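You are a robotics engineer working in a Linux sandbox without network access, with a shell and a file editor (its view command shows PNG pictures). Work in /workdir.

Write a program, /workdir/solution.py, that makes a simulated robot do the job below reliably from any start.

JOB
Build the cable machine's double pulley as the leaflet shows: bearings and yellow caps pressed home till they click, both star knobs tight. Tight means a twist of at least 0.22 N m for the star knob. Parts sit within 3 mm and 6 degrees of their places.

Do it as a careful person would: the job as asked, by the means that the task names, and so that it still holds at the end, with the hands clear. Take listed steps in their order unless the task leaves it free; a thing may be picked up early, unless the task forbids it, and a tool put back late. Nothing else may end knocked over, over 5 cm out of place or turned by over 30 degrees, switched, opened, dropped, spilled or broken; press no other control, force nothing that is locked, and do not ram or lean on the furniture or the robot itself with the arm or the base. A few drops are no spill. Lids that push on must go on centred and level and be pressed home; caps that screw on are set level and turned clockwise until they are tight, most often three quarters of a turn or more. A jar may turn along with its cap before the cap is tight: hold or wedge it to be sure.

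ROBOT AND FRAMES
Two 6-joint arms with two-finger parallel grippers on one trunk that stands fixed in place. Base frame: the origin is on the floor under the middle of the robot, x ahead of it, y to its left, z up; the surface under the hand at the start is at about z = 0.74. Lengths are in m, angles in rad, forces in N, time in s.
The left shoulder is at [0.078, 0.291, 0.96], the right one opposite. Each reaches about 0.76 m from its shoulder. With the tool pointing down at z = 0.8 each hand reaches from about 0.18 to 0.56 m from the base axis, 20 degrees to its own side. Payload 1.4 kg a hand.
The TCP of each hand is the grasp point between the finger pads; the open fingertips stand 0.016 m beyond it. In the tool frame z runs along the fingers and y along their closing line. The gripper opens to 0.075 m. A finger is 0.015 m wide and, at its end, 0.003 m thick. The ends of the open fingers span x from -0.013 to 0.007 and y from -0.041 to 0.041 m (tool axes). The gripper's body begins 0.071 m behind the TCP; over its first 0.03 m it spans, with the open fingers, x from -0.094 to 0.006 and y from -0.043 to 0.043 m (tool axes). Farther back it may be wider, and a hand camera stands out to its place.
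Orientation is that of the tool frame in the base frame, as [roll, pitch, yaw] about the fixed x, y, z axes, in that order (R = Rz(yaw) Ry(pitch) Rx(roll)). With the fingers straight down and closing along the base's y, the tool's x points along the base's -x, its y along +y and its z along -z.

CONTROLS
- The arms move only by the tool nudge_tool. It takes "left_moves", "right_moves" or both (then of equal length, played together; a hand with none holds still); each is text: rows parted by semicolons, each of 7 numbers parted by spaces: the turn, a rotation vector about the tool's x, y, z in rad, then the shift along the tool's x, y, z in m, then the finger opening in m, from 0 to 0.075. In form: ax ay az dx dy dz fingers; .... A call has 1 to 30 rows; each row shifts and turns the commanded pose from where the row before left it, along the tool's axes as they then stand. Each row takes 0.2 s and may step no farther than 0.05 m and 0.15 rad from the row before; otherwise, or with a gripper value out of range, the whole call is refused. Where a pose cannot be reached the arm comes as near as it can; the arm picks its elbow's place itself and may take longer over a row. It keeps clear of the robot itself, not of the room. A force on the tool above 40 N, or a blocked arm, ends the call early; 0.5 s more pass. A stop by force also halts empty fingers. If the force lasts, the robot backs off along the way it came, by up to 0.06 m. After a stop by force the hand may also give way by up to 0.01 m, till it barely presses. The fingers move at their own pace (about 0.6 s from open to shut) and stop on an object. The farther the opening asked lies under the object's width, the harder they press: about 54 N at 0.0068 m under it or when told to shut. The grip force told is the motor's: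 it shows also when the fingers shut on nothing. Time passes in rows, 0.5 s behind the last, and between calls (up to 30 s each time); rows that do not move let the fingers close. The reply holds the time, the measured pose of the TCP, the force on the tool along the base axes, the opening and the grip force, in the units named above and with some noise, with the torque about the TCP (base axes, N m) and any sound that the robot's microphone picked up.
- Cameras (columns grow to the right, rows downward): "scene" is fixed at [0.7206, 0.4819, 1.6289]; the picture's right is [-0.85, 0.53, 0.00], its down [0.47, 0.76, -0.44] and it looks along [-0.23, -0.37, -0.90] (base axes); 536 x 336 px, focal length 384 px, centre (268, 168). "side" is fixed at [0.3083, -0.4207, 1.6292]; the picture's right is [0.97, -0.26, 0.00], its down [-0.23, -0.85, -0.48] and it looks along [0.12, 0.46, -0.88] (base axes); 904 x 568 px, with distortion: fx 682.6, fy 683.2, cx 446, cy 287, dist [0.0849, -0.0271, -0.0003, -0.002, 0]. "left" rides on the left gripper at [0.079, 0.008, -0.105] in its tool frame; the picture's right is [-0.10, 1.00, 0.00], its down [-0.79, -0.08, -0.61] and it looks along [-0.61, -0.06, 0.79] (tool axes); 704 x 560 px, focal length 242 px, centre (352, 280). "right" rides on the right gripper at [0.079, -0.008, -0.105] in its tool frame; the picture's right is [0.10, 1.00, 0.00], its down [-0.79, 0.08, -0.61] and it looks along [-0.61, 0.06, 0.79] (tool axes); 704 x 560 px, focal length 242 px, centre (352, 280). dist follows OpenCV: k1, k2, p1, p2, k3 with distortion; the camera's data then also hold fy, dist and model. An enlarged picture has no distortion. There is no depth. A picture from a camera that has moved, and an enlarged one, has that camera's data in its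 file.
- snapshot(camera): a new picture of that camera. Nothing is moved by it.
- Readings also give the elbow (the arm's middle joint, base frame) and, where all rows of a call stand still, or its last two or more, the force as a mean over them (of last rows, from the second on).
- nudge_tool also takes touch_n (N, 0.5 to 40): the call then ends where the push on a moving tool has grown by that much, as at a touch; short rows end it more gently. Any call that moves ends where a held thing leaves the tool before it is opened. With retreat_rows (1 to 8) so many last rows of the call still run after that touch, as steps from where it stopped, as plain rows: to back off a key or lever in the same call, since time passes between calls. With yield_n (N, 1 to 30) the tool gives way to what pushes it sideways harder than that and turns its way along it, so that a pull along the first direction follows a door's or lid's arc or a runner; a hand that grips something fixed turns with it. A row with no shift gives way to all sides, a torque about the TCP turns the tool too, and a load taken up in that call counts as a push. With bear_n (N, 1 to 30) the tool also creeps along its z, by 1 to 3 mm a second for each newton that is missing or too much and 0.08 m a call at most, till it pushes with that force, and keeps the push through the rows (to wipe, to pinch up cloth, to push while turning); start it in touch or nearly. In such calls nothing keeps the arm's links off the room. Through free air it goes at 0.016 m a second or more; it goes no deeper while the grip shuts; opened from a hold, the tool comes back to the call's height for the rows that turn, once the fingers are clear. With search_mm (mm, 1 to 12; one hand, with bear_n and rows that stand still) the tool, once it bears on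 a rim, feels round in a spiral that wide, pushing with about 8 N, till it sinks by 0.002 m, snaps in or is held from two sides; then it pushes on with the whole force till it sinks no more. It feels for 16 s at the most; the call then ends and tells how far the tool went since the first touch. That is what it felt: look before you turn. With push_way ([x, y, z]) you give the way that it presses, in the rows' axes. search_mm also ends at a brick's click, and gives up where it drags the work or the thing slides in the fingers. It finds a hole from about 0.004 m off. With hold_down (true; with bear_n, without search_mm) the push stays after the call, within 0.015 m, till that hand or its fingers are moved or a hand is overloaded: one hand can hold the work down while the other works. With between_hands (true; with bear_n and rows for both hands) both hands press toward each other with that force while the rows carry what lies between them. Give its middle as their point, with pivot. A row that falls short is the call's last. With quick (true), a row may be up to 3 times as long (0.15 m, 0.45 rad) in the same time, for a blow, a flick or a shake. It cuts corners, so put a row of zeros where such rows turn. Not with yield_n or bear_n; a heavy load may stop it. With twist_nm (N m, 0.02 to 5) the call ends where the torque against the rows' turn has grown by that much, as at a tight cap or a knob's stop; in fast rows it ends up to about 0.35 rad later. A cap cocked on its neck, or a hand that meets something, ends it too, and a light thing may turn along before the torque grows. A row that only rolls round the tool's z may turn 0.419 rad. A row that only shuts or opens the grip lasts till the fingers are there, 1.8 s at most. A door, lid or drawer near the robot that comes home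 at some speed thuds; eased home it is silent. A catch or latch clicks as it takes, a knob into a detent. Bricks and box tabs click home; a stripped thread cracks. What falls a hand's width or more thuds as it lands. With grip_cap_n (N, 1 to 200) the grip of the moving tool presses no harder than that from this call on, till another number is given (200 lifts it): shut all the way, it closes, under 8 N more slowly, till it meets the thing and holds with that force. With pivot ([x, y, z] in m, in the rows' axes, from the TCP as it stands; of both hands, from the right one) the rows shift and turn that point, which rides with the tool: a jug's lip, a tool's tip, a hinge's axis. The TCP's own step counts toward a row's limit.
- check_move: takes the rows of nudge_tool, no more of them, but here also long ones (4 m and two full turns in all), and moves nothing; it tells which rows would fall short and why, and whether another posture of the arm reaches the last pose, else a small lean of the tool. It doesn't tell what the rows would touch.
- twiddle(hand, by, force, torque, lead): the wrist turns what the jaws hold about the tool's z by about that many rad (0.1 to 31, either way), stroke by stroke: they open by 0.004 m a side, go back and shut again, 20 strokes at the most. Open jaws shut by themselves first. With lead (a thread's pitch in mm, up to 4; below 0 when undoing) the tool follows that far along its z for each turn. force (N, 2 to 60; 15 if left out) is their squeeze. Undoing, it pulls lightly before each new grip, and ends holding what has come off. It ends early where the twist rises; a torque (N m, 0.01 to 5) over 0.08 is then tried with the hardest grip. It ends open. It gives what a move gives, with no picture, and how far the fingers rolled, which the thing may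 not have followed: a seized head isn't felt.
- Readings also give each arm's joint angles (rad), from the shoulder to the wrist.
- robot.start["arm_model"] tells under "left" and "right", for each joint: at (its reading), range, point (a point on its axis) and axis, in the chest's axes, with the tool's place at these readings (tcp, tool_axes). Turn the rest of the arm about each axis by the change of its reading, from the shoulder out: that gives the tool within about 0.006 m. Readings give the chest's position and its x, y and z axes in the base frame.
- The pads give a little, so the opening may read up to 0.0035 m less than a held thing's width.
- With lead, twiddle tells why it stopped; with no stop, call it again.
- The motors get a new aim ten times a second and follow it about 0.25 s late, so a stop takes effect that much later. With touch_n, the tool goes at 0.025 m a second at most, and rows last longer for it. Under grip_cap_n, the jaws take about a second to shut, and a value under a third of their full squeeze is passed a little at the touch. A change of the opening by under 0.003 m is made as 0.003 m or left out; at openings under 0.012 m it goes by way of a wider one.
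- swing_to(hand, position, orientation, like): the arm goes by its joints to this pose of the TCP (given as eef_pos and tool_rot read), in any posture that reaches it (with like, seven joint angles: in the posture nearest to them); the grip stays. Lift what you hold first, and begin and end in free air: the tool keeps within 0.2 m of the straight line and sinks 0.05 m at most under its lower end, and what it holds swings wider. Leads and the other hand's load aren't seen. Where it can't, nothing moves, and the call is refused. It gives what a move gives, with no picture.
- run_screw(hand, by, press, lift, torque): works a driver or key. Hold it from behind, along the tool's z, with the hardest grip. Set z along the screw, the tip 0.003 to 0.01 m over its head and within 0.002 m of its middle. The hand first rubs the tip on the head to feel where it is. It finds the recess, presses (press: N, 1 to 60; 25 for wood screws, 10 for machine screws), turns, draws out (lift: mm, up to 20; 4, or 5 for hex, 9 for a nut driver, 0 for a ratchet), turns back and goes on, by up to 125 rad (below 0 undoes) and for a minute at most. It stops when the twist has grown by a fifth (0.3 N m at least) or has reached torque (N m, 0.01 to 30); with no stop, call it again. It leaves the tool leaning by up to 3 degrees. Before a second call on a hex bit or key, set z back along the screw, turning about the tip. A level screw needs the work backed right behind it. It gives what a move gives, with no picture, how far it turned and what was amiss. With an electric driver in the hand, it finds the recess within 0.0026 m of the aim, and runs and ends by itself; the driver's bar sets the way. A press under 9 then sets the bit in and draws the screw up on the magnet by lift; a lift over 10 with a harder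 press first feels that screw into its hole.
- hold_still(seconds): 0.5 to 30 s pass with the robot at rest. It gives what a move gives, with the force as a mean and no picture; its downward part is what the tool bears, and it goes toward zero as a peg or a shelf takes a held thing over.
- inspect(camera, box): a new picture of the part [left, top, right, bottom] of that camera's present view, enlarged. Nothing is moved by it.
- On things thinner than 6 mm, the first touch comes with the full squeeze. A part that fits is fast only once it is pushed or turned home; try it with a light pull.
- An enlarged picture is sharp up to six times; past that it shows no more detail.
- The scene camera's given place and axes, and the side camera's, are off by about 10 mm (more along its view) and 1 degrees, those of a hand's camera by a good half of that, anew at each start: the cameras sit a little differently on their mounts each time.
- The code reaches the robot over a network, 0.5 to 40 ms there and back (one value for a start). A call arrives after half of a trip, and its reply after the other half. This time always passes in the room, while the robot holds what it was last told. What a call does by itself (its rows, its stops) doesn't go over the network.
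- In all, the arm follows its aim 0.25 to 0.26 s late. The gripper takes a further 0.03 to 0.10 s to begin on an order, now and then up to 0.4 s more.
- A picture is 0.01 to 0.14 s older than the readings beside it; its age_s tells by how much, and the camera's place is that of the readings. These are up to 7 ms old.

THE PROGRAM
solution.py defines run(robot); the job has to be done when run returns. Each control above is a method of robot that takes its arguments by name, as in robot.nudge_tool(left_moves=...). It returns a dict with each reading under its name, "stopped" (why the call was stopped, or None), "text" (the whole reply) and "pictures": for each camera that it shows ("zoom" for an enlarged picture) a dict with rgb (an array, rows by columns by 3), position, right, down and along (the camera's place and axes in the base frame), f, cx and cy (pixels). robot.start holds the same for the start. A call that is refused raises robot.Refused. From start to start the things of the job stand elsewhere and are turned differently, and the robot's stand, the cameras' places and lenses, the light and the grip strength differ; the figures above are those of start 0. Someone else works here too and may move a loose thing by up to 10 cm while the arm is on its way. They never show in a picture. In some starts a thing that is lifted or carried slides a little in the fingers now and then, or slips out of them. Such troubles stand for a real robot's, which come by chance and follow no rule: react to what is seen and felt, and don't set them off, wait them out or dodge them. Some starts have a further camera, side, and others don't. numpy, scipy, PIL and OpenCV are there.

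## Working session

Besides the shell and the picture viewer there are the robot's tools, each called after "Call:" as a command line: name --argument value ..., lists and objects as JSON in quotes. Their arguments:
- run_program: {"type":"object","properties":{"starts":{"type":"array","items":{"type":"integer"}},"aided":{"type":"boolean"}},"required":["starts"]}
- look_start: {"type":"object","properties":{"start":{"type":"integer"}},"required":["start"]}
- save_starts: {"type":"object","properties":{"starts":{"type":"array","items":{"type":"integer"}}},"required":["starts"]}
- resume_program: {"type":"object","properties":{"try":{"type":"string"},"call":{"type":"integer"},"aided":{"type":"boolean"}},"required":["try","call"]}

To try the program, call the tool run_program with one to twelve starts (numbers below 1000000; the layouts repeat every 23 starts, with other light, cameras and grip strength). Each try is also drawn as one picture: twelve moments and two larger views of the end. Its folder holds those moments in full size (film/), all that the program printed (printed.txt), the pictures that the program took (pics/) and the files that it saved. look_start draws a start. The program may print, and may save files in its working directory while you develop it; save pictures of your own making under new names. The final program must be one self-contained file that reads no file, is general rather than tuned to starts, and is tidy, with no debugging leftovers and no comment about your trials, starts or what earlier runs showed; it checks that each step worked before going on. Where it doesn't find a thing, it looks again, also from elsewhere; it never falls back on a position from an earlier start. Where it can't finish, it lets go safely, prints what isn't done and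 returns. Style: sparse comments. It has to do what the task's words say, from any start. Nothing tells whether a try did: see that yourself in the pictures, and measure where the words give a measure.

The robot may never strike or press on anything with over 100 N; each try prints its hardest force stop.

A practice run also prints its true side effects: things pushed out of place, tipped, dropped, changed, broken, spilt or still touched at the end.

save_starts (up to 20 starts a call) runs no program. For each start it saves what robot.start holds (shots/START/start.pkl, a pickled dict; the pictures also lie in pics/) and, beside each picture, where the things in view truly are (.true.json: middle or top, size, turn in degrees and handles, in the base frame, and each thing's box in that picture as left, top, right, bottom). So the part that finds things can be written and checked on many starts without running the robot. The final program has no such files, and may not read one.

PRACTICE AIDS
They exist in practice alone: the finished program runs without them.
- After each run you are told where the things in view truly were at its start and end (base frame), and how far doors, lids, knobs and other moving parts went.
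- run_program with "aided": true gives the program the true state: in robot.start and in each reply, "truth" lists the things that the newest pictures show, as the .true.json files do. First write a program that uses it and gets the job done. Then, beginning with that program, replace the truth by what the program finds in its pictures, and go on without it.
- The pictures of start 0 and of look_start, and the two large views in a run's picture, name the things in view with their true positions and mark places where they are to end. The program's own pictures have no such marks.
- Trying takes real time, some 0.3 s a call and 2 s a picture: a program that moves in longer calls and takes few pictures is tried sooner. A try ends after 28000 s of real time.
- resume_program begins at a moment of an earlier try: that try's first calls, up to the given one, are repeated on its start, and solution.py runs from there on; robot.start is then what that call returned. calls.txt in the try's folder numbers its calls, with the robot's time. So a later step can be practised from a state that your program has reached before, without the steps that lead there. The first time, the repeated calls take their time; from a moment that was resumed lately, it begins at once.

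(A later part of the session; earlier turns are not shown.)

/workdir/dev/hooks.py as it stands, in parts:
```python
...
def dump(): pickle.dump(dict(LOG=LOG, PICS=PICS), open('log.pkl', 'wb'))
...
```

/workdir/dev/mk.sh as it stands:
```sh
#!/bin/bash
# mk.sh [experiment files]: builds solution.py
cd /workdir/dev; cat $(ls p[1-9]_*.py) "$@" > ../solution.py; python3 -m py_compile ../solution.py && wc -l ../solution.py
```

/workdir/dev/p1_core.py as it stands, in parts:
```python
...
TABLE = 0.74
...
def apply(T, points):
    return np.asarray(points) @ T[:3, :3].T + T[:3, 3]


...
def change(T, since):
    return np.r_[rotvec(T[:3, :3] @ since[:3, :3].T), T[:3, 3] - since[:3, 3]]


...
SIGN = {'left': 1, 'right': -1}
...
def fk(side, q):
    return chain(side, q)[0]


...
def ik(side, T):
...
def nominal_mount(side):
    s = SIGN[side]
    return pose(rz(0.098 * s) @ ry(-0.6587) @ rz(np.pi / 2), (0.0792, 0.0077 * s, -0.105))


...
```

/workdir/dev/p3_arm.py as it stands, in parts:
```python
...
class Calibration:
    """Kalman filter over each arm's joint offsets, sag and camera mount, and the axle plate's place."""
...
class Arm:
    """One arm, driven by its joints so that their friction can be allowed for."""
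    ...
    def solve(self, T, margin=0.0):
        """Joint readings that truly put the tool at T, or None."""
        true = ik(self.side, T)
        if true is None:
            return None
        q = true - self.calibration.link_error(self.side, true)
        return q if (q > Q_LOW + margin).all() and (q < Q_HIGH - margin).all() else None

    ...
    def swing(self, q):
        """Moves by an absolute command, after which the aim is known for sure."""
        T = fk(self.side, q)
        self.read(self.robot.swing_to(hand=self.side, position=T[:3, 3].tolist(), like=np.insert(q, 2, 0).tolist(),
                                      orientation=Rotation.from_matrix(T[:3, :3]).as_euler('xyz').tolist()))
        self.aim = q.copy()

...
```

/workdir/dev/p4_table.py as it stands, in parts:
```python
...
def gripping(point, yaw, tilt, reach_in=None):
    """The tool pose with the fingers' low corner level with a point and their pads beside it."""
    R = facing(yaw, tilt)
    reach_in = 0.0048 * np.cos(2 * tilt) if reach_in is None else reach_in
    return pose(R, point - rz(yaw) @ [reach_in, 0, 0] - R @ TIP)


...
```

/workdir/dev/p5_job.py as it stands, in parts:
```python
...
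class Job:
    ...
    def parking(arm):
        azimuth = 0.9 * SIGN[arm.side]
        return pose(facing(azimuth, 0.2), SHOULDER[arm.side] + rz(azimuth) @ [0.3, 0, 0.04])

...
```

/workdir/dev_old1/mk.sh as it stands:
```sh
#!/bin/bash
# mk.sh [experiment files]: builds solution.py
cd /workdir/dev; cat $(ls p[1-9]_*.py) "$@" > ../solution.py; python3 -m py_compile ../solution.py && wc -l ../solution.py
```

```bash
cd /workdir; cat dev/p4_table.py; cat dev/hooks.py dev/e4.py dev/lib.py dev/sh.py dev/t3.py
```

```text
# ---------------------------------------------------------------- things

def column(r, z0, z1, x=0.0):
    a = np.linspace(0, 2 * np.pi, max(10, int(r * 1200)), endpoint=False)
    return np.array([[x + r * np.cos(t), r * np.sin(t), z] for t in a for z in np.linspace(z1, z0, 2 + int((z1 - z0) / 0.007))])


def sheet(z):
    return np.array([[x, y, z] for x in np.linspace(-HALF_LENGTH, HALF_LENGTH, 32) for y in np.linspace(-HALF_WIDTH, HALF_WIDTH, 5)])


def squares(radius, step):
    a = np.arange(-radius, radius + step / 2, step)
    return np.array([[x, y, 0] for x in a for y in a])


class Kind:
    """A kind of part: its edge model, its number, its size in mm, where it is gripped and its weight in N."""

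    def __init__(self, name, shape, count, radius, height, grip_height, width=None, weight=0.0, points=None):
        self.name, self.shape, self.count, self.weight = name, shape, count, weight
        self.radius, self.height = radius * MM, height * MM
        self.grip_height, self.width = grip_height * MM, (width or 2 * radius) * MM
        self.points = column(self.radius, 0, self.height) if points is None else points
        self.solids = shape(UP)[1]


SPACER = Kind('spacer', spacer_shape, 4, 9.5, 8, 0)
SHEAVE = Kind('sheave', sheave_shape, 2, 29, 18, 0, weight=0.5)
BEARING = Kind('bearing', bearing_shape, 2, 15, 9, 0, weight=0.3)
SLEEVE = Kind('sleeve', sleeve_shape, 3, 8, 35, 22)
KNOB = Kind('star knob', knob_shape, 2, 19.8, 24, 10, 35, 0.3)
CAP = Kind('cap', cap_shape, 3, 7.45, 13.5, 2)
COVER = Kind('cover plate', cover_shape, 1, 96, 5, 0, 56, 3.9, sheet(5 * MM))
PLATE = Kind('axle plate', plate_shape, 1, 96, 60, 36, 8, 4.4, np.vstack(
    [sheet(PLATE_TOP)] + [column(5 * MM, 0, AXLE_TOP, x) for x in AXLES] + [column(4 * MM, 0, POST_TOP, x) for x in POSTS]))

# The leaflet's steps: the part, its post, and the height of its underside when it is home.
STEPS = [(kind, x, seat * MM) for kind, posts, seat in (
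    (SPACER, AXLES, 4), (SHEAVE, AXLES, 12), (BEARING, AXLES, 21), (SPACER, AXLES, 30), (SLEEVE, POSTS, 4),
    (COVER, (0.0,), 39), (KNOB, AXLES, 44), (CAP, POSTS, 44)) for x in posts]

BEAM = np.array([[x, y, z] for y in np.arange(-0.44, 0.45, 0.015)
                 for x, z in ((0.195, 0.83), (0.195, 0.85), (0.195, 0.875), (0.19, 0.9), (0.165, 0.91), (0.14, 0.91))])


class Thing:
    def __init__(self, kind, T):
        self.kind, self.T = kind, T

    def points(self):
        return apply(self.T, self.kind.points)


def clearance(side, T, opening, obstacles):
    """Room between the hand with its camera and the obstacle points, and between its rear and the table."""
    P = apply(inv(T), obstacles[norm(obstacles - T[:3, 3]) < 0.3])
    camera = apply(nominal_mount(side), [0, 0, -0.008])
    rear = apply(T, [camera] + [[x, y, -0.071] for x in (-0.094, 0.006) for y in (-0.046, 0.046)])
    return min(hand_distance(P, opening).min(initial=1), norm(P - camera).min(initial=1) - 0.02, rear[:, 2].min() - TABLE - 0.02)


def gripping(point, yaw, tilt, reach_in=None):
    """The tool pose with the fingers' low corner level with a point and their pads beside it."""
    R = facing(yaw, tilt)
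    reach_in = 0.0048 * np.cos(2 * tilt) if reach_in is None else reach_in
    return pose(R, point - rz(yaw) @ [reach_in, 0, 0] - R @ TIP)


class Grasp:
    """A way to grip a thing; yaw counts from the thing's own heading."""

    def __init__(self, arm, thing, yaw, tilt):
        self.arm, self.thing, self.yaw, self.tilt = arm, thing, yaw, tilt
        kind = thing.kind
        self.by_holes = kind is COVER and abs(np.sin(yaw)) > 0.7
        self.width, self.height = (0.073, 0.001) if self.by_holes else (kind.width, kind.grip_height)
        self.gape = min(OPEN, self.width + (0.016 if kind is KNOB else 0.012))

    def tool(self, lift=0.0, T=None):
        T = self.thing.T if T is None else T
        return gripping(T[:3, 3] + UP * (self.height + lift), heading(T) + self.yaw, self.tilt)

    def cost(self, obstacles, T=None):
        """How awkward this grip is with the thing at T; infinite where it cannot be made."""
        low, high = self.tool(0, T), self.tool(0.035, T)
        q = self.arm.solve(low, 0.05)
        if q is None or self.arm.solve(high, 0.02) is None:
            return np.inf
        room = min(clearance(self.arm.side, at, opening, obstacles)
                   for at, opening in ((low, self.width), (low, self.gape), (high, self.gape)))
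        if room < 0.003:
            return np.inf
        return 0.4 * abs(q[5]) + abs(self.tilt - 0.35) + 150 * max(0.0, 0.013 - room) + 2 * max(0.0, 0.9 - q[2])


def locate(view, kind, T, shifts, step, sigma):
    """The best fit of a kind of part among shifts of the pose T."""
    best = -1.0, T
    for yaw in {KNOB: np.arange(-4, 4) * np.pi / 24, COVER: (0, 0.04, -0.04)}.get(kind, (0,)):
        turned = changed(T, np.r_[0, 0, yaw, 0, 0, 0])
        scores = view.search(kind.shape, turned, shifts, step)
        best = max(best, (scores.max(), shifted(turned, shifts[scores.argmax()])), key=lambda b: b[0])
    return view.fit(kind.shape, best[1], sigma, [2.5 * step, 0.0012, 0.0006, 0.0004])


# ---------------------------------------------------------------- finding things

class Ground:
    """A view laid flat on the table, with the places that have the table's tint."""
    CELL, LEVEL = 0.002, 0.008
    X, Y = np.arange(-0.1, 1.0, CELL), np.arange(-0.95, 0.95, CELL)
    # How each kind stands out (in brightness, redness, yellowness), and at what height it does.
    LOOKS = {SHEAVE: ((-1, 0, -1), 0.012), KNOB: ((-1, 0, -1), 0.018), BEARING: ((0, 2, 0), 0.009),
             SLEEVE: ((0, -1, -1), 0.019), CAP: ((0, 0, 1), 0.008), SPACER: ((1, 0, -2), 0.008)}

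    def __init__(self, view):
        self.view = view
        x, y = np.meshgrid(self.X, self.Y, indexing='ij')
        self.cells = np.dstack([x, y, np.full_like(x, TABLE + self.LEVEL)])
        r, g, b = cv2.split(np.log(sample(cv2.GaussianBlur(view.rgb, (0, 0), 1), view.project(self.cells)) + np.float32(8)))
        self.colour = cv2.merge([(r + g + b) / 3, r - g, g - b])
        shown = view.shows(self.cells) & (norm(self.cells - view.T[:3, 3]) < 2.2 * (view.T[2, 3] - TABLE))
        middle = self.colour[shown & (np.abs(x - 0.42) < 0.2) & (np.abs(y) < 0.6)]
        self.tint = np.median(middle[middle[:, 2] > np.percentile(middle[:, 2], 60) - 0.05], axis=0)
        self.colour = (self.colour - self.tint) * shown[..., None]
        self.top = shown & (norm(self.colour[..., 1:]) < 0.085) & (self.colour[..., 0] > -1)
        self.inland = None

    def cell(self, P):
        return tuple(np.clip(np.round((P[..., k] - axis[0]) / self.CELL).astype(int), 0, len(axis) - 1)
                     for k, axis in enumerate((self.X, self.Y)))

    def response(self, look, distance, reach):
        """How well a patch, given by the distance from its edge, stands out with a look against the table round it."""
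        a = np.arange(-int(reach / self.CELL), int(reach / self.CELL) + 1) * self.CELL
        d = distance(*np.meshgrid(a, a, indexing='ij'))

        def mean(image, where):
            return cv2.filter2D(np.float32(image), -1, np.float32(where / where.sum()))

        image = self.colour @ np.float32(look)
        return (mean(image, d < 0) - mean(image, (d > 0.003) & (d < 0.012))) * (mean(self.top, (d > 0.008) & (d < 0.024)) > 0.4)

    def best_spots(self, response, radius, count):
        size = 2 * int(radius / self.CELL) + 1
        spots = np.argwhere((response >= cv2.dilate(response, np.ones((size, size), np.uint8))) & (response > 0.1))
        return sorted(map(tuple, spots), key=lambda spot: -response[spot])[:count]

    def red_slabs(self, height):
        """Poses at which a plate at that height might lie."""
        def slab_at(yaw):
            c, s = np.cos(yaw), np.sin(yaw)
            return lambda x, y: np.maximum(np.abs(c * x + s * y) - HALF_LENGTH, np.abs(c * y - s * x) - HALF_WIDTH)

        yaws = np.radians(np.arange(0, 180, 6))
        responses = np.array([self.response((0, 1, 0), slab_at(yaw), 0.125) for yaw in yaws])
        return [[on_table(*self.view.along_ray(self.cells[spot], z)[:2], yaws[responses[:, spot[0], spot[1]].argmax()]) for z in height]
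                for spot in self.best_spots(responses.max(0), 0.04, 4)]

    def small_things(self, known):
        """All small parts in view, besides the known things."""
        found = []
        for kind, (look, height) in self.LOOKS.items():
            response = self.response(look, lambda x, y: np.hypot(x, y) - kind.radius, kind.radius + 0.025)
            matches = []
            for spot in self.best_spots(response, kind.radius + 0.004, kind.count + 10):
                T = on_table(*self.view.along_ray(self.cells[spot], height)[:2])
                if not any(self.covers(thing, self.cells[spot]) for thing in known + found):
                    shifts = squares(0.011 if kind is SLEEVE else 0.006, 0.001)
                    match = locate(self.view, kind, T, shifts, 0.001, [0.003, 0.003, 0.3, 0.02, 0.02, 0.002])
                    log('   cand', kind.name, f1(T[:2, 3]), 'r %.2f q %.2f n %d' % (response[spot], match.quality, match.count))
                    if match.quality > 0.6 and match.count > 40:
                        matches.append((match.quality + 0.3 * min(1.0, response[spot]), match.T))
            for _, T in sorted(matches, key=lambda match: -match[0])[:kind.count]:
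                if not any(norm(T[:2, 3] - thing.T[:2, 3]) < kind.radius for thing in found):
                    found.append(Thing(kind, on_table(*T[:2, 3], heading(T) if kind is KNOB else 0)))
        return found

    def image_of(self, thing):
        return np.array([self.view.along_ray(p, self.LEVEL) for p in thing.points()])

    def covers(self, thing, p):
        return cv2.pointPolygonTest(cv2.convexHull(np.float32(self.image_of(thing)[:, :2])), tuple(np.float32(p[:2])), True) > -0.002

    def mark_out(self, things):
        """Measures how far each place is from the edge of the table top, which goes on under the things."""
        top = self.top.astype(np.uint8)
        for thing in things:
            hull = cv2.convexHull(np.int32(self.cell(self.image_of(thing))).T[:, ::-1].copy())
            cv2.fillConvexPoly(top, hull, 1)
            cv2.polylines(top, [hull], True, 1, 15)
        top = cv2.morphologyEx(top, cv2.MORPH_CLOSE, np.ones((11, 11), np.uint8))
        self.inland = cv2.distanceTransform(top, cv2.DIST_L2, 5) * self.CELL

    def margin(self, P):
        """The least distance of the points from the edge of the table top."""
        return self.inland[self.cell(P)].min()


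# ================= development hooks
import pickle, time, sys, re, base64, traceback
np.set_printoptions(precision=4, suppress=True, linewidth=170)
LOG = []; PICS = []; CALLS = [0]; T0 = time.time()
def f1(v, k=1e3): return '[' + ' '.join('%.1f' % x for x in np.ravel(v) * k) + ']'
_out = open('out.txt', 'w')
def log(*a):
    print('%d/%d' % (CALLS[0], len(PICS)), *a, file=_out); _out.flush()
class Counting:
    def __init__(s, r): s.r = r; s.start = r.start; s.Refused = r.Refused; s.time = 0
    def __getattr__(s, k):
        def f(**kw):
            try: r = getattr(s.r, k)(**kw)
            except s.Refused as e: log('   ! REFUSED', k, str(e)[:200]); raise
            finally: CALLS[0] += 1
            s.time = r.get('time', s.time)
            if k in ('nudge_tool', 'swing_to', 'twiddle'):
                extra = [l for l in r['text'].split('\n') if not re.match(r'(time|chest|stops so far|(left|right)(_| joints allow))', l)]
                if extra: log('   !', ' | '.join(extra)[:260])
            return r
        return f
_play = Arm.play
def _logged(self, aims, openings=None, **o):
    q0, a0 = self.q.copy(), self.aim.copy()
    try: _play(self, aims, openings, **o)
    finally:
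        LOG.append(dict(side=self.side, q0=q0, a0=a0, aims=np.array(aims), q=self.q.copy(), w=self.width, g=self.opening, wrench=self.wrench, by=sys._getframe(1).f_code.co_name, call=CALLS[0], tool=self.tool()))
Arm.play = _logged
_photograph = photograph
def photograph(robot, camera, T, at=None, zoom=1.0):
    v = _photograph(robot, camera, T, at, zoom); v.no = len(PICS)
    PICS.append(dict(side=camera, f=v.f, centre=v.centre, T=v.T, fits=[], call=CALLS[0]))
    cv2.imwrite('v%03d.jpg' % v.no, v.rgb[:, :, ::-1], [1, 97])
    return v
_fit = View.fit
_names = lambda solids: next((k.name for k in NAMES.values() if k.solids is solids), None)
def _fitted(self, shape, T, sigma, reaches, prior=None):
    m = _fit(self, shape, T, sigma, reaches, prior)
    if hasattr(self, 'no'): PICS[self.no]['fits'].append(dict(shape=shape.__name__, T0=T, T=m.T, quality=m.quality, count=m.count, sigma=sigma, reaches=reaches, screens=[(T, _names(s)) for T, s in self.screens], cam=self.T, hand=self.hand))
    return m
View.fit = _fitted
NAMES = {'axle spacer': SPACER, 'cable sheave': SHEAVE, 'ball bearing': BEARING, 'guard sleeve': SLEEVE, 'star knob': KNOB, 'post cap': CAP, 'cover plate': COVER, 'axle plate': PLATE}
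class _Pickler(pickle.Pickler):
    def persistent_id(s, o):
        if isinstance(o, Kind): return ('kind', o.name)
        if isinstance(o, Counting): return ('robot', 0)
        if isinstance(o, type) and globals().get(o.__name__) is o and o.__module__ == Job.__module__: return ('class', o.__name__)
def checkpoint(job):
    log('CHECKPOINT', len(job.mounted), 'sim %.0f real %.0f cpu %.0f' % (job.robot.time, time.time() - T0, time.process_time()))
    with open('cp%04d.pkl' % CALLS[0], 'wb') as f: _Pickler(f).dump((CALLS[0], job, job.robot.start['pictures']))
    dump()
def restore(robot, data):
    import io
    class U(pickle.Unpickler):
        def persistent_load(s, p): return robot if p[0] == 'robot' else globals()[p[1]] if p[0] == 'class' else next(k for k in NAMES.values() if k.name == p[1])
    CALLS[0], job, pictures = U(io.BytesIO(data)).load(); robot.start = dict(robot.start, pictures=pictures)
    return job
def dump(): pickle.dump(dict(LOG=LOG, PICS=PICS), open('log.pkl', 'wb'))
def from_truth(job):
    T = job.robot.snapshot(camera='scene')['truth'] + job.robot.start['truth']; out = []
    for t in T:
        k = NAMES[t['name']]; c = t['centre']
        if not any(o.kind is k and norm(o.T[:2, 3] - c[:2]) < .005 for o in out):
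            out.append(Thing(k, on_table(c[0], c[1], np.radians(t['yaw']) if k in (PLATE, COVER, KNOB) else 0, .014 if k is COVER else 0)))
    job.plate = [o for o in out if o.kind is PLATE][0]; job.loose = [o for o in out if o.kind is not PLATE]
def start_up(robot):
    job=Job(robot);cal=job.calibration
    for a in job.arms: a.swing(ik(a.side,job.parking(a)))
    from_truth(job);cal.plate_moved(job.plate.T,.03,.1)
    S=told_pose(robot.start['pictures']['scene']);v=photograph(robot,'scene',S);job.ground=Ground(v,job.loose+[job.plate])
    cv2.imwrite('ground.png',np.uint8(np.clip(job.ground.inland*4000,0,255)))
    pickle.dump([(t.kind.name,t.T) for t in job.loose+[job.plate]],open('truth.pkl','wb'))
    for x in(.36,.6):
        for y in(-.25,.05,.35): photograph(robot,'scene',S,[x,y,TABLE],3)
    for a in job.arms:
        first=True
        for r,z,dy,tilt in((.3,.96,0,.3),(.42,.88,-.7,.25),(.4,.88,.7,.1),(.46,.86,0,.35)):
            az=bearing_from(a.side,job.plate.T[:3,3]);r=min(r,norm((job.plate.T[:3,3]-SHOULDER[a.side])[:2]))
            T=pose(facing(az+dy,tilt),[*(SHOULDER[a.side]+rz(az)@[r,0,0])[:2],z]);job.travel(a,T)
            if first: job.see_fingers(a)
            d=norm(job.plate.T[:3,3]-cal.camera(a.side,a.q)[:3,3])
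            job.see_plate(a,None,np.clip(d*8,1.5,4),.05 if first else .02)
            if first: a.look(apply(a.tool(),[-.0,0,.2]),1.5)
            first=False
    log(f1(cal.x))
    return job
RESUME=None
def run(robot):
  robot=Counting(robot)
  try:
    if RESUME: job=restore(robot,open(RESUME,'rb').read())
    else: job=start_up(robot);checkpoint(job);job.set_up()
    job.build()
    for a in job.arms: job.park(a)
  except Exception:
    log(traceback.format_exc()[-900:])
  finally: dump()
import pickle,glob,json,sys,time
for _f in ('p1_core','p2_vision','p3_arm','p4_table','p5_job'):
    import os
    if os.path.exists(f'/workdir/dev/{_f}.py'): exec(compile(open(f'/workdir/dev/{_f}.py').read(),_f,'exec'))
np.set_printoptions(precision=4,suppress=True,linewidth=170)
def draw(v,shape,T,name=None,crop=False,im=None):
    im=np.ascontiguousarray(v.rgb[:,:,::-1]).copy() if im is None else im
    P,u,n,c=v.edges(shape,T)
    if len(P):
        at,s=v.peaks(u,n,c,3);ok=((s>.3)&(np.abs(at)<max(1,.0002*v.scale(T[:3,3])))).any(1)
        for p,w in zip(u,ok): cv2.circle(im,tuple(np.int32(p*16)),14,(0,255,0) if w else (255,0,255),-1,cv2.LINE_AA,4)
        if crop:
            c=u.mean(0);r=int(np.abs(u-c).max()*1.3)+5;im=cv2.getRectSubPix(im,(2*r,2*r),tuple(c))
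    if name: cv2.imwrite(name,im)
    return im
def f1(v,k=1e3): return '['+' '.join('%.1f'%x for x in np.ravel(v)*k)+']'
VERB=[0]
def log(*a):
    if VERB[0]: print(*a)
KINDS={k.name:k for k in(SPACER,SHEAVE,BEARING,SLEEVE,KNOB,CAP,COVER,PLATE)}
def pic(run,n,L=None):
    L=L or pickle.load(open(f'/workdir/runs/{run}/log.pkl','rb'))
    p=L['PICS'][n];return View(dict(rgb=cv2.imread(f'/workdir/runs/{run}/v{n:03d}.jpg')[:,:,::-1],f=p['f'],cx=p['centre'][0]+.5,cy=p['centre'][1]+.5),p['T']),p
from lib import *
# sh.py run_start cols width n n n : draws the last (or best) fit of each shape in these pictures
run=sys.argv[1];L=pickle.load(open(f'/workdir/runs/{run}/log.pkl','rb'))
KINDS={k.name:k for k in(SPACER,SHEAVE,BEARING,SLEEVE,KNOB,CAP,COVER,PLATE)}
def load(n,L=L,run=run):
    p=L['PICS'][n];v=View(dict(rgb=cv2.imread(f'/workdir/runs/{run}/v{n:03d}.jpg')[:,:,::-1],f=p['f'],cx=p['centre'][0]+.5,cy=p['centre'][1]+.5),p['T']);return v,p
def setup(v,f):
    v.T=f['cam'];v.hand=f['hand'];v.screens=[(T,KINDS[k].solids) for T,k in f['screens'] if k]
if __name__=='__main__':
  out=[]
  for a in sys.argv[4:]:
    n=int(a.rstrip('r'));v,p=load(n);im=np.clip(v.rgb[:,:,::-1]*(110/max(v.rgb.mean(),60)),0,255).astype(np.uint8).copy();best={}
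    for f in p['fits']:
        if f['shape'] not in best or f['quality']>best[f['shape']]['quality']: best[f['shape']]=f
    for k,f in best.items():
        shape=globals().get(k) if k!='shape' else finger_shape(.075)
        if shape and a[-1]!='r': setup(v,f);draw(v,shape,f['T'],im=im)
    cv2.imwrite(f'/tmp/{n}.png',im);out.append(f'/tmp/{n}.png')
  os.system('python3 /workdir/dev/mont.py m %s %s %s'%(sys.argv[2],sys.argv[3],' '.join(out)))
from lib import *
for s in (0,2,5,7):
    run=f'012_start{s}';v0,_=pic(run,0);rgb=cv2.resize(v0.rgb,None,fx=3,fy=3,interpolation=cv2.INTER_CUBIC);c=(v0.centre+.5)*3
    for n in range(1,7):
        v,_=pic(run,n);k=3*v0.f/v.f;cv2.warpAffine(np.ascontiguousarray(v.rgb),np.c_[k*np.eye(2),c-.5-k*v.centre],rgb.shape[1::-1],rgb,borderMode=cv2.BORDER_TRANSPARENT)
    v=View(dict(rgb=rgb,f=3*v0.f,cx=c[0],cy=c[1]),v0.T);t=time.time();g=Ground(v)
    truth=pickle.load(open(f'/workdir/runs/{run}/truth.pkl','rb'));known=[];print('==',s)
    for Tp,Tc in g.red_slabs((.004,.019)):
        sig=[.005,.005,.1,.02,.02,.003];a=locate(v,PLATE,Tp,squares(.012,.002),.002,sig);b=locate(v,COVER,shifted(Tc,UP*.014),squares(.012,.002),.002,sig)
        print(f1(Tp[:2,3]),'plate %.2f cover %.2f'%(a.quality,b.quality))
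        if max(a.quality,b.quality)>.55: known.append(Thing(PLATE,a.T) if a.quality>b.quality else Thing(COVER,b.T))
    t1=time.time();VERB[0]=s==int(sys.argv[1]);F=g.small_things(known);print('time',t1-t,time.time()-t1)
    for k in KINDS.values():
        print(k.name,[f1(min((T[:2,3]-f.T[:2,3] for n,T in truth if n==k.name),key=norm)) for f in F+known if f.kind is k])
```

```bash
cd /workdir; cat dev/p5_job.py
```

```text
# ---------------------------------------------------------------- the job

WORK_TILTS = np.radians([20, 16, 24, 27])
FAR_TILTS = np.radians([20, 28, 36, 43, 49, 54])
RESTING = [0.008, 0.008, 0.3, 0.02, 0.02, 0.006]
TIGHT = 0.5


class Job:
    def __init__(self, robot):
        self.robot = robot
        self.calibration = Calibration()
        self.arms = [Arm(robot, side, self.calibration) for side in SIGN]
        self.plate, self.ground = None, None
        self.loose, self.mounted = [], []
        self.last_update = {}

    # ------------------------------------------------------------ moving about

    def stack(self):
        return [Thing(kind, self.plate.T @ pose(p=(x, 0, z))) for kind, x, z in self.mounted]

    def obstacles(self, but=None):
        things = [self.plate] + self.loose + self.stack()
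        return np.vstack([BEAM] + [thing.points() for thing in things if thing is not but])

    def safe_height(self, arm):
        """The height of the fingertips at which they and their load pass over everything."""
        top = self.obstacles(arm.load)[len(BEAM):, 2].max()
        return top + (arm.load.kind.grip_height + 0.016 if arm.load else 0.025)

    @staticmethod
    def raised(arm, T, height):
        """T lifted till the fingertips are at a height, and drawn in as far as the arm's reach asks."""
        T = shifted(T, UP * max(0.0, height - apply(T, TIP)[2]))
        inward = rz(bearing_from(arm.side, T[:3, 3])) @ [-0.005, 0, 0]
        for k in range(20):
            if arm.solve(shifted(T, k * inward), 0.01) is not None:
                return shifted(T, k * inward)
        return T

    def lift(self, arm):
        T = self.raised(arm, arm.tool(), self.safe_height(arm))
        if norm(change(T, arm.tool())) > 0.004:
            arm.follow(arm.straight(T, 0.01), free=False)

    def travel(self, arm, T, opening=None):
        """Up, across and down to T, with the other arm out of the way."""
        for other in self.arms:
            if other is not arm:
                self.park(other)
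        self.cross(arm, T, opening)

    def cross(self, arm, T, opening=None):
        self.lift(arm)
        if not arm.load:
            arm.swing(arm.q)
        height = self.safe_height(arm)
        end = self.raised(arm, T, height)
        a, b = arm.q, arm.need(end)
        n = int(2 + max(norm(end[:3, 3] - arm.tool()[:3, 3]) / 0.025, np.abs(b - a).max() / 0.09))
        path = []
        for s in np.linspace(0, 1, n + 1)[1:]:
            q = a + (b - a) * (s - 0.6 * np.sin(2 * np.pi * s) / (2 * np.pi))
            via = self.raised(arm, arm.tool(q), height)
            for _ in range(20):
                if s < 1 and clearance(arm.side, via, OPEN / 2, BEAM) < 0:
                    via = shifted(via, [0.005, 0, 0])
            lifted = arm.solve(via)
            path.append(q if lifted is None else lifted)
        if norm(change(T, end)) > 0.001:
            path += [path[-1]] + arm.straight(T, 0.012, end)
        arm.follow(path, opening)

    @staticmethod
    def parking(arm):
        azimuth = 0.9 * SIGN[arm.side]
        return pose(facing(azimuth, 0.2), SHOULDER[arm.side] + rz(azimuth) @ [0.3, 0, 0.04])

    def park(self, arm):
        if norm(arm.tool()[:3, 3] - self.parking(arm)[:3, 3]) > 0.05:
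            self.cross(arm, self.parking(arm))

    # ------------------------------------------------------------ looking

    def view(self, arm, at, zoom):
        view = arm.look(at, zoom)
        view.screens = [(thing.T, thing.kind.solids) for thing in self.stack()]
        if arm.load:
            view.screens.append((arm.tool() @ arm.in_hand, arm.load.kind.solids))
        return view

    def see_fingers(self, arm):
        for _ in range(3):
            view = arm.look(apply(arm.tool(), [0, 0, 0.004]), 2.4)
            view.T, view.hand = self.calibration.mount(arm.side), None
            shape, shifts = finger_shape(arm.width), squares(0.012, 0.001) @ view.T[:3, :3].T
            start = pose(p=shifts[view.search(shape, pose(), shifts, 0.001).argmax()])
            match = view.fit(shape, start, [0.01] * 3 + [0.006] * 3, [0.004, 0.002, 0.001, 0.0005], pose())
            if match.quality > 0.7:
                return self.calibration.see_fingers(arm.side, view, match)
            arm.follow(arm.straight(shifted(arm.tool(), [0.02, -0.04 * SIGN[arm.side], 0]), 0.02))
        raise Failed(f'the {arm.side} fingers are not seen')

    def fit_plate(self, view, T, doubt, reaches):
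        covered = any(kind is COVER for kind, _, _ in self.mounted)
        view.screens[:len(self.mounted)] = [(T @ pose(p=(x, 0, z)), kind.solids) for kind, x, z in self.mounted]
        sigma = [0.006 + doubt] * 2 + [0.1] + [0.02] * 2 + [0.004 + 0.2 * doubt]
        shape = covered_plate_shape if covered else plate_shape
        if reaches[0] > 0.005:
            shifts = squares(0.02 + 0.3 * doubt, 0.002)
            T = shifted(T, shifts[view.search(shape, T, shifts, 0.002).argmax()])
        return view.fit(shape, T, sigma, reaches, on_table(*T[:2, 3], heading(T)))

    def see_plate(self, arm, at=None, zoom=2.2, doubt=0.0):
        """Measures the axle plate as this arm sees it now."""
        view = self.view(arm, apply(self.plate.T, [0, 0, 0.02]) if at is None else at, zoom)
        match = self.fit_plate(view, self.plate.T, doubt, [0.003, 0.0015, 0.0006])
        for yaw in (0, 0.05, -0.05, 0.1, -0.1):
            if match.quality < (0.7 if yaw == 0 else 0.6):
                T = on_table(*self.plate.T[:2, 3], heading(self.plate.T) + yaw)
                other = self.fit_plate(view, T, doubt, [0.008, 0.005, 0.003, 0.0015, 0.0006])
                match = max(match, other, key=lambda m: m.quality * np.sqrt(m.count))
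        if norm(change(match.T, self.plate.T)[3:]) > 0.001:
            match = self.fit_plate(view, match.T, doubt, [0.001, 0.0006])
        log('plate', arm.side, 'q %.2f n %d' % (match.quality, match.count), f1(change(match.T, self.plate.T)))
        if match.quality < 0.45 or match.count < 30:
            raise Failed('the axle plate is not seen')
        self.plate.T = match.T
        moved = change(match.T, self.calibration.plate())
        if norm(moved[3:5]) > 0.004 + doubt or abs(moved[2]) > 0.025 + doubt:
            self.calibration.plate_moved(match.T, 0.03, 0.1)
        if match.quality > 0.65 and arm.weight < 2 and np.abs(arm.q - self.last_update.get(arm.side, 9)).max() > 0.06:
            self.last_update[arm.side] = arm.q
            self.calibration.see_plate(arm.side, arm.q, view, match)
            correction = self.calibration.camera(arm.side, arm.q) @ inv(view.T)
            self.plate.T, view.T = correction @ match.T, correction @ view.T
            view.screens, view.hand = [(correction @ T, solids) for T, solids in view.screens], (arm.tool(), arm.width)
        return view

    def see_thing(self, arm, thing, radius, zoom):
        """Measures a loose part near where it is believed to be."""
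        kind = thing.kind
        view = self.view(arm, apply(thing.T, [0, 0, kind.height / 2]), zoom)
        step = 0.002 if kind.radius > 0.02 else 0.001
        match = locate(view, kind, thing.T, squares(radius, step), step, RESTING)
        log('thing', kind.name, 'q %.2f n %d' % (match.quality, match.count), f1(change(match.T, thing.T)), f1(match.T[:3, 3]))
        if match.quality < 0.55:
            raise Failed(f'the {kind.name} is not where it was')
        thing.T = match.T

    def see_load(self, arm):
        """Measures how the part lies in the fingers, in which it may have slid or pivoted."""
        kind, tool = arm.load.kind, arm.tool()
        if abs(arm.width - arm.held_width) > 0.003:
            raise Failed(f'the {kind.name} has left the fingers')
        T = tool @ arm.in_hand
        view = arm.look(apply(T, [0, 0, kind.height / 2]), np.clip(0.11 / (kind.radius + 0.3 * kind.height + 0.006), 1.5, 6))
        sigma = [0.03, 0.03, 0.1, 0.003, 0.003, 0.003]
        match = view.fit(kind.shape, T, sigma, [0.002, 0.001, 0.0005, 0.0003])
        pads, shifts = tool @ pose(p=[0, 0, 0.012]), squares(0.008, 0.001)[:, [0, 2, 1]] @ tool[:3, :3].T
        for pivot in (0, 0.15, -0.15, 0.3, -0.3):
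            if match.quality < 0.65:
                other = locate(view, kind, pads @ pose(ry(pivot)) @ inv(pads) @ T, shifts, 0.001, sigma)
                match = max(match, other, key=lambda m: m.quality * np.sqrt(m.count))
        log('load', kind.name, 'q %.2f n %d' % (match.quality, match.count), f1(change(inv(tool) @ match.T, arm.in_hand)), 'w %.1f' % (arm.width * 1e3))
        if match.quality < 0.5:
            raise Failed(f'the {kind.name} is not seen in the hand')
        arm.in_hand = inv(tool) @ match.T

    def see_post(self, view, x):
        """The top of a post in the plate's axes."""
        match = view.fit(post_shape(x), self.plate.T, [1e-4] * 3 + [5e-4, 5e-4, 1e-4], [0.001, 0.0005])
        offset = apply(inv(self.plate.T), match.T[:3, 3]) * [1, 1, 0] * (match.quality > 0.6 and match.count > 25)
        log('post', 'q %.2f n %d' % (match.quality, match.count), f1(offset))
        return offset + [x, 0, AXLE_TOP if x in AXLES else POST_TOP]

    def see_mounted(self, arm, kind, x, seat):
        """How far above its seat the part on a post is, or None where it is not there."""
        self.mounted.append((kind, x, seat))
        try:
            view = self.see_plate(arm, apply(self.plate.T, [x, 0, 0.03]), 2.4)
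        finally:
            self.mounted.pop()
        view.screens[-1] = self.plate.T, PLATE.solids
        shifts = np.arange(-0.001, AXLE_TOP - seat, 0.001)[:, None] * UP
        match = locate(view, kind, self.plate.T @ pose(p=(x, 0, seat)), shifts, 0.001, [0.02, 0.02, 0.3, 5e-4, 5e-4, 0.005])
        place = apply(inv(self.plate.T), match.T[:3, 3]) - [x, 0, seat]
        log('mounted', kind.name, 'q %.2f n %d' % (match.quality, match.count), f1(place), f1(match.T[:3, 2]))
        return place[2] if match.quality > 0.55 and norm(place[:2]) < 0.002 else None

    # ------------------------------------------------------------ picking up and putting down

    def grasps(self, arm, thing, tilts, for_mounting=False):
        """Ways to grip a thing, as (cost, grasp), the best first."""
        kind, obstacles = thing.kind, self.obstacles(thing)
        yaws = np.radians(np.arange(0, 360, {KNOB: 60, COVER: 180 if for_mounting else 90}.get(kind, 15)))
        if kind is PLATE:
            obstacles = np.vstack([obstacles, apply(thing.T, kind.points[norm(kind.points[:, :2]) > 0.01])])
        options = [Grasp(arm, thing, yaw, tilt) for tilt in tilts for yaw in yaws]
        costs = [grasp.cost(obstacles) + grasp.by_holes for grasp in options]
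        return [(costs[i], options[i]) for i in np.argsort(costs) if np.isfinite(costs[i])]

    def pick(self, grasp):
        arm, thing, kind = grasp.arm, grasp.thing, grasp.thing.kind
        log('PICK', kind.name, arm.side, 'yaw %.0f tilt %.0f' % (np.degrees(wrap(grasp.yaw + heading(thing.T))), np.degrees(grasp.tilt)), f1(thing.T[:3, 3]))

        def measure(radius, zoom):
            if kind is PLATE:
                self.see_plate(arm)
            else:
                self.see_thing(arm, thing, radius, zoom)

        zoom = np.clip(0.075 / (kind.radius + 0.3 * kind.height + 0.006), 1.4, 5)
        over = kind.height - grasp.height + 0.007
        self.travel(arm, self.raised(arm, grasp.tool(over + 0.025), TABLE + 0.07), grasp.gape)
        measure(0.03, min(zoom, 3.0))
        arm.follow(arm.straight(self.raised(arm, grasp.tool(over), 0)))
        measure(0.004, zoom)
        gap = 0.007 if grasp.by_holes else 0.004
        if not grasp.by_holes:
            arm.trim(self.raised(arm, grasp.tool(over), 0), TIP, 0, (1.5 * MM, 4 * MM, 1))
        arm.follow(arm.straight(arm.tool(arm.poised(grasp.tool(), gap)), 0.006))
        arm.trim(grasp.tool(), TIP, gap, (0.5 * MM if grasp.by_holes else 0.8 * MM, 1.8 * MM, 1))
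        arm.dip(apply(arm.tool(), TIP)[2] - apply(grasp.tool(), TIP)[2] + (0.002 if grasp.height < 0.0015 else 0))
        log('at', f1(apply(inv(thing.T) @ arm.tool(), TIP)))
        arm.relax()
        arm.set_opening(grasp.width - (0.008 if kind.weight > 2 else 0.006))
        log('grip w %.1f f %.0f' % (arm.width * 1e3, arm.grip))
        if abs(arm.width - grasp.width + 0.001) > 0.0035 or arm.grip < 6:
            arm.set_opening(grasp.gape)
            raise Failed(f'the {kind.name} is not between the fingers')
        arm.load, arm.in_hand, arm.held_width = thing, inv(arm.tool()) @ thing.T, arm.width
        arm.in_hand[1, 3], arm.weight = 0, kind.weight
        if kind is not PLATE:
            self.loose.remove(thing)

    def let_go(self, arm):
        arm.weight = 0.0
        arm.relax()
        arm.set_opening(min(OPEN, arm.width + (0.016 if arm.load.kind is KNOB else 0.011)))
        arm.load = None

    def put_down(self, arm, T):
        """Sets the load on the table at the pose T."""
        thing = arm.load
        log('PUT', thing.kind.name, f1(T[:3, 3]), heading(T))
        goal = T @ inv(arm.in_hand)
        self.travel(arm, shifted(goal, 0.02 * UP))
        arm.follow(arm.straight(shifted(goal, 0.004 * UP), 0.005), free=False)
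        arm.dip(apply(arm.tool(), TIP)[2] - apply(goal, TIP)[2] + 0.006)
        T = arm.tool() @ arm.in_hand
        log('down', f1(T[:3, 3]), 'w %.1f' % (arm.width * 1e3))
        thing.T = on_table(*T[:2, 3], heading(T))
        self.let_go(arm)
        if thing is not self.plate:
            self.loose.append(thing)
        self.lift(arm)

    def free_places(self, thing, yaws, room):
        """Poses on the table at which the thing would have room on all sides."""
        others = cKDTree(self.obstacles(thing)[len(BEAM):, :2])
        outline = np.unique(thing.kind.points * [1, 1, 0], axis=0)[::3]
        for x in np.arange(0.265, 0.62, 0.025):
            for y in np.arange(-0.6, 0.61, 0.025):
                for yaw in yaws:
                    P = apply(on_table(x, y, yaw), outline)
                    if self.ground.margin(P) > 0.025 and others.query(P[:, :2])[0].min() > room:
                        yield on_table(x, y, yaw)

    def carry(self, thing, grasps, places):
        """Moves a thing to the first of the places that one of the grasps can serve."""
        obstacles = self.obstacles(thing)
        for T in places:
            turns = (0, np.pi) if thing.kind in (PLATE, COVER) else np.radians(np.arange(0, 360, 20))
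            options = [(cost + grasp.cost(obstacles, T @ pose(rz(yaw))), i, yaw)
                       for i, (cost, grasp) in enumerate(grasps) for yaw in turns]
            cost, i, yaw = min(options, default=(np.inf, 0, 0))
            if cost < np.inf:
                self.pick(grasps[i][1])
                return self.put_down(grasps[i][1].arm, T @ pose(rz(yaw)))
        raise Failed(f'there is no way to move the {thing.kind.name}')

    def bring(self, thing, workers):
        """Puts a thing down where one of the workers can take it well."""
        grasps = sum((self.grasps(arm, thing, FAR_TILTS)[:4] for arm in self.arms), [])
        is_cover = thing.kind is COVER
        obstacles = self.obstacles(thing)

        def effort(T):
            stretch = min(abs(norm((T[:3, 3] - SHOULDER[arm.side])[:2]) - 0.43) for arm in workers)
            return stretch + 0.3 * norm(T[:3, 3] - thing.T[:3, 3])

        def handy(T):
            return any(Grasp(arm, thing, yaw, WORK_TILTS[0]).cost(obstacles, T) < 0.8 for arm in workers
                       for yaw in ((0, np.pi) if is_cover else [bearing_from(arm.side, T[:3, 3])]))

        places = sorted(self.free_places(thing, np.radians(np.arange(0, 180, 22.5)) if is_cover else [0], 0.03), key=effort)
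        self.carry(thing, grasps, filter(handy, places))

    # ------------------------------------------------------------ the work place

    @staticmethod
    def serves(arm, T):
        """Whether an arm can work on all posts of the plate at T."""
        def fits(x, yaw, height):
            tool = gripping(apply(T, [x, 0, height]), heading(T) + yaw, WORK_TILTS[0])
            return arm.solve(tool, 0.15) is not None and clearance(arm.side, tool, OPEN, BEAM) > 0.01
        return any(all(fits(x, yaw, height) for x in POSTS[::2] for height in (0.1, 0.005)) for yaw in (0, np.pi))

    def set_up(self):
        """Stands the axle plate where the arms can best work on it."""
        if all(self.serves(arm, self.plate.T) for arm in self.arms):
            return
        reach = {arm: [norm((thing.T[:3, 3] - SHOULDER[arm.side])[:2]) < 0.56 for thing in self.loose] for arm in self.arms}

        def effort(T):
            workers = [arm for arm in self.arms if norm((T[:3, 3] - SHOULDER[arm.side])[:2]) < 0.53 and self.serves(arm, T)]
            if not workers:
                return np.inf
            far = np.sum(~np.any([reach[arm] for arm in workers], axis=0))
            stretch = max(abs(norm((T[:3, 3] - SHOULDER[arm.side])[:2]) - 0.38) for arm in workers)
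            return far + 10 * stretch + 2 * norm(T[:3, 3] - self.plate.T[:3, 3]) + 20 * max(0.0, 0.3 - T[0, 3])

        places = [(effort(T), T) for T in self.free_places(self.plate, np.radians(np.arange(0, 180, 15)), 0.022)]
        log('stations', len(places), sorted(round(e, 2) for e, _ in places)[:5], 'now', effort(self.plate.T))
        places = sorted((place for place in places if place[0] < effort(self.plate.T) - 1), key=lambda place: place[0])
        if places:
            grasps = sum((self.grasps(arm, self.plate, FAR_TILTS)[:12] for arm in self.arms), [])
            self.carry(self.plate, grasps, (T for _, T in places))
            self.see_plate(self.active(), doubt=0.02)

    def active(self):
        return max(self.arms, key=lambda arm: norm(arm.tool()[:3, 3] - self.parking(arm)[:3, 3]))

    # ------------------------------------------------------------ mounting

    def post_yaw(self, arm, kind, x, seat, tilt):
        """The best heading of the hand at a post, from the plate's long axis, as (cost, yaw)."""
        heights = seat + kind.grip_height, AXLE_TOP + kind.grip_height + 0.02
        openings = kind.width, min(OPEN, kind.width + 0.012)
        obstacles, options = self.obstacles(), [(np.inf, 0)]
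        local = apply(inv(self.plate.T), obstacles) - [x, 0, 0]
        obstacles = obstacles[(norm(local[:, :2]) > 0.006) & (local[:, 2] > heights[0] + (0.01 if kind is BEARING else 0.002))]
        for swing in (0,) if kind is COVER else np.radians([0, -8, 8, -16, 16, -25, 25]):
            for yaw in (swing, swing + np.pi):
                poses = [gripping(apply(self.plate.T, [x, 0, h]), heading(self.plate.T) + yaw, tilt) for h in heights]
                joints = [arm.solve(T, 0.08) for T in poses]
                if all(q is not None for q in joints):
                    room = min(clearance(arm.side, T, opening, obstacles) for T in poses for opening in openings)
                    if room > 0.002:
                        options.append((0.3 * abs(joints[0][5]) + 0.5 * abs(swing) + 100 * max(0.0, 0.012 - room), yaw))
        return min(options)

    def fetch(self, kind, x, seat):
        """Picks up a part of this kind with an arm that can mount it."""
        for _ in range(4):
            at_post = {(arm, tilt): self.post_yaw(arm, kind, x, seat, tilt)[0] for arm in self.arms for tilt in WORK_TILTS}
            workers = [arm for arm in self.arms if at_post[arm, WORK_TILTS[0]] < np.inf]
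            things = [thing for thing in self.loose if thing.kind is kind]
            if not workers or not things:
                break
            options = [(cost + at_post[arm, grasp.tilt] + 0.1 * (arm is not self.active()), grasp) for arm in workers
                       for thing in things for cost, grasp in self.grasps(arm, thing, WORK_TILTS, True)]
            cost, grasp = min(options, key=lambda option: option[0], default=(np.inf, None))
            if cost < np.inf:
                self.pick(grasp)
                return grasp.arm
            self.bring(min(things, key=lambda thing: norm(thing.T[:3, 3] - self.plate.T[:3, 3])), workers)
        raise Failed(f'no {kind.name} can be fetched')

    def over_post(self, arm, place, yaw):
        """The tool pose that holds the load upright with its underside at a place on the plate."""
        R = facing(heading(self.plate.T) + yaw, np.arcsin(-arm.in_hand[0, 2]))
        R = turn(np.cross(R @ arm.in_hand[:3, 2], self.plate.T[:3, 2])) @ R
        if arm.load.kind is COVER:
            R = rz(wrap(heading(self.plate.T) - heading(R @ arm.in_hand[:3, :3]), np.pi)) @ R
        return pose(R, apply(self.plate.T, place) - R @ arm.in_hand[:3, 3])

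    def base(self, arm):
        """The load's underside in the plate's axes."""
        return apply(inv(self.plate.T) @ arm.tool(), arm.in_hand[:3, 3])

    def thread(self, arm, x, seat):
        """Lowers the load over the post at x as far as it goes freely."""
        kind = arm.load.kind
        self.lift(arm)
        self.see_load(arm)
        cost, yaw = self.post_yaw(arm, kind, x, seat, np.arcsin(-arm.in_hand[0, 2]))
        log('THREAD', kind.name, x, 'cost %.2f yaw %.0f' % (cost, np.degrees(yaw)), f1(arm.in_hand[:3, 3]), f1(arm.in_hand[:3, 2]))
        if cost == np.inf:
            raise Failed(f'the {kind.name} lies badly in the fingers')
        top = np.array([x, 0, AXLE_TOP if x in AXLES or kind is COVER else POST_TOP])
        aside = [0, 0.06 * np.sign(self.plate.T[0, 1]), 0] if kind is COVER else 0
        self.travel(arm, self.over_post(arm, top + aside + 0.025 * UP, yaw))
        view = self.see_plate(arm, apply(self.plate.T, top - 0.02 * UP), 1.6 if kind is COVER else 2.2)
        if kind is not COVER:
            top = self.see_post(view, x)
        self.see_load(arm)
        if kind is COVER:
            arm.follow(arm.straight(self.over_post(arm, top + 0.015 * UP, yaw), 0.01))
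        gap, tolerance = 2.5 * MM, (0.3 * MM, 1.4 * MM, 0.005 if kind is COVER else 1)
        for probe in ((0, 0), (0, 0), (1, 0), (-1, 0), (0, 1), (0, -1), (2, 0), (-2, 0)):
            mouth, point = top + rz(yaw) @ [*probe, -0.4] * MM, arm.in_hand[:3, 3]
            arm.follow(arm.straight(arm.tool(arm.poised(self.over_post(arm, mouth, yaw), gap + 0.001)), 0.008))
            for _ in range(3):
                self.see_plate(arm, apply(self.plate.T, top - 0.015 * UP), 1.6 if kind is COVER else 2.2)
                before = arm.tool()
                arm.trim(self.over_post(arm, mouth, yaw), point, gap, tolerance)
                if norm(apply(arm.tool(), point) - apply(before, point)) < 0.0015:
                    break
            log('aligned', probe, f1(arm.miss(self.over_post(arm, mouth, yaw), point, gap)[0]), f1(self.base(arm) - top))
            arm.dip(self.base(arm)[2] - top[2] + 0.0045)
            log('dipped', f1(self.base(arm) - top))
            if self.base(arm)[2] > top[2] - 0.002:
                arm.dip(0.004)
                log('again', f1(self.base(arm) - top))
            if self.base(arm)[2] < top[2] - 0.002:
                break
            self.see_plate(arm, apply(self.plate.T, top - 0.015 * UP))
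            log('blocked', f1(self.base(arm) - top))
            arm.follow(arm.straight(shifted(arm.tool(), 0.008 * UP), 0.004), free=False)
            self.see_load(arm)
        else:
            raise Failed(f'the {kind.name} does not go on its post')
        while True:
            height = self.base(arm)[2]
            goal = max(seat - 0.002, height - (0.007 if kind in (KNOB, CAP) or height > top[2] - 0.008 else 0.02))
            arm.follow(arm.straight(self.over_post(arm, [*top[:2], goal], yaw), 0.005), free=False)
            log('sunk', f1(self.base(arm) - [x, 0, seat]), arm.wrench[3:])
            if self.base(arm)[2] < seat + 0.0015 or self.base(arm)[2] > height - 0.002:
                break
        self.calibration.plate_moved(self.plate.T, 0.002, 0.02)
        return yaw

    def press(self, arm, kind, x, seat, yaw, proud):
        """Presses the part on a post down with the fingertips till it clicks."""
        def above(height):
            return gripping(apply(self.plate.T, [x, 0, seat + kind.height + height]), heading(self.plate.T) + yaw, WORK_TILTS[0], 0)

        arm.follow(arm.straight(above(max(proud + 0.01, AXLE_TOP - seat - kind.height + 0.005))), 0.019 if kind is BEARING else 0.0)
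        self.see_plate(arm, apply(self.plate.T, [x, 0, 0.04]))
        arm.follow(arm.straight(arm.tool(arm.poised(above(proud), 0.004)), 0.008))
        arm.trim(above(proud), TIP, 0.004, (0.7 * MM, 2 * MM, 1))
        arm.dip(apply(arm.tool(), TIP)[2] - apply(above(proud), TIP)[2] + 0.002)
        clicks = arm.clicks
        try:
            for force in (8, 15, 21, 26, 30):
                arm.bear(force)
                log('press', force, f1(apply(inv(self.plate.T) @ arm.tool(), TIP) - [x, 0, seat + kind.height]), arm.wrench[3:], arm.clicks - clicks)
                if arm.clicks > clicks:
                    break
        except Stopped:
            pass
        arm.relax()
        log('eased', f1(apply(inv(self.plate.T) @ arm.tool(), TIP) - [x, 0, seat + kind.height]))
        self.lift(arm)

    def mount(self, kind, x, seat):
        arm = self.fetch(kind, x, seat)
        yaw = self.thread(arm, x, seat)
        if kind is KNOB:
            self.screw(arm, x, seat)
        self.let_go(arm)
        self.lift(arm)
        proud = self.see_mounted(arm, kind, x, seat)
        if proud is not None and kind in (BEARING, CAP):
            self.press(arm, kind, x, seat, yaw, proud)
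            proud = self.see_mounted(arm, kind, x, seat)
        if proud is None or proud > 0.002:
            log('NOT HOME', kind.name, proud)
        self.mounted.append((kind, x, seat))

    def build(self):
        for step in STEPS[len(self.mounted):]:
            checkpoint(self)
            self.mount(*step)
```

View /workdir/start0/pics/000_side.png

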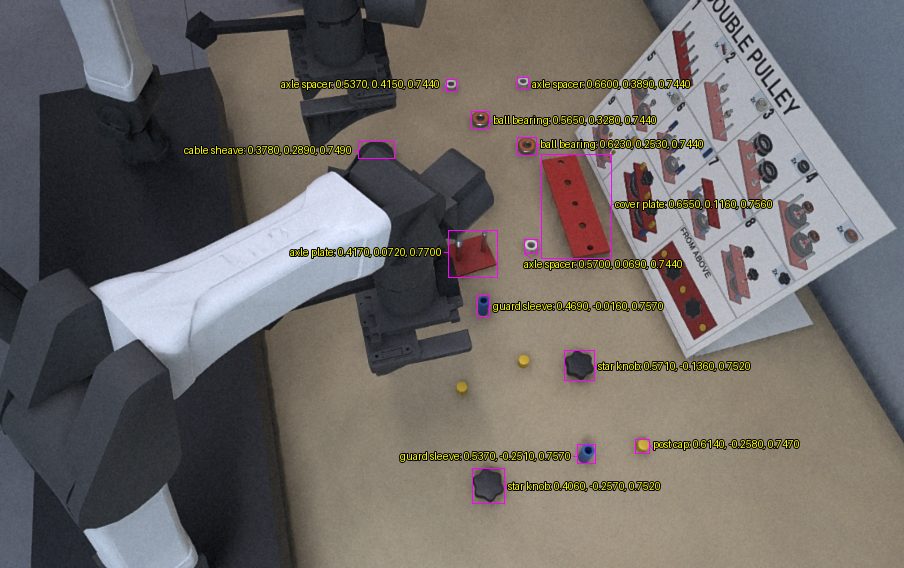

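```bash
cd /workdir/dev; cat > e5.py <<'EOF'
import pickle
def run(robot):
    rng=np.random.default_rng(1);out=[];cal=Calibration()
    arms=[Arm(robot,s,cal) for s in SIGN]
    for a in arms: a.swing(ik(a.side,Job.parking(a)))
    a=arms[0];A=fk(a.side,a.aim);n=0
    while n<420:
        T=gripping(np.array([rng.uniform(.2,.34),rng.uniform(-.15,.6),TABLE+rng.uniform(0,.12)]),rng.uniform(-1.9,1.9),rng.uniform(-.1,.7))
        if a.solve(T,.05) is None: continue
        cam=apply(T@nominal_mount(a.side),[0,0,0])
        if cam[0]>.26 and rng.random()<.7: continue
        n+=1
        d=change(T,A);R=A[:3,:3].T
        r=robot.check_move(left_moves=' '.join('%.6f'%v for v in np.r_[R@d[:3],R@d[3:],.04]))
        out.append((T,r['text']))
        if n<4: print(r['text'])
    pickle.dump(out,open('map.pkl','wb'))
EOF
./mk.sh e5.py
```

```text
1445 ../solution.py
```

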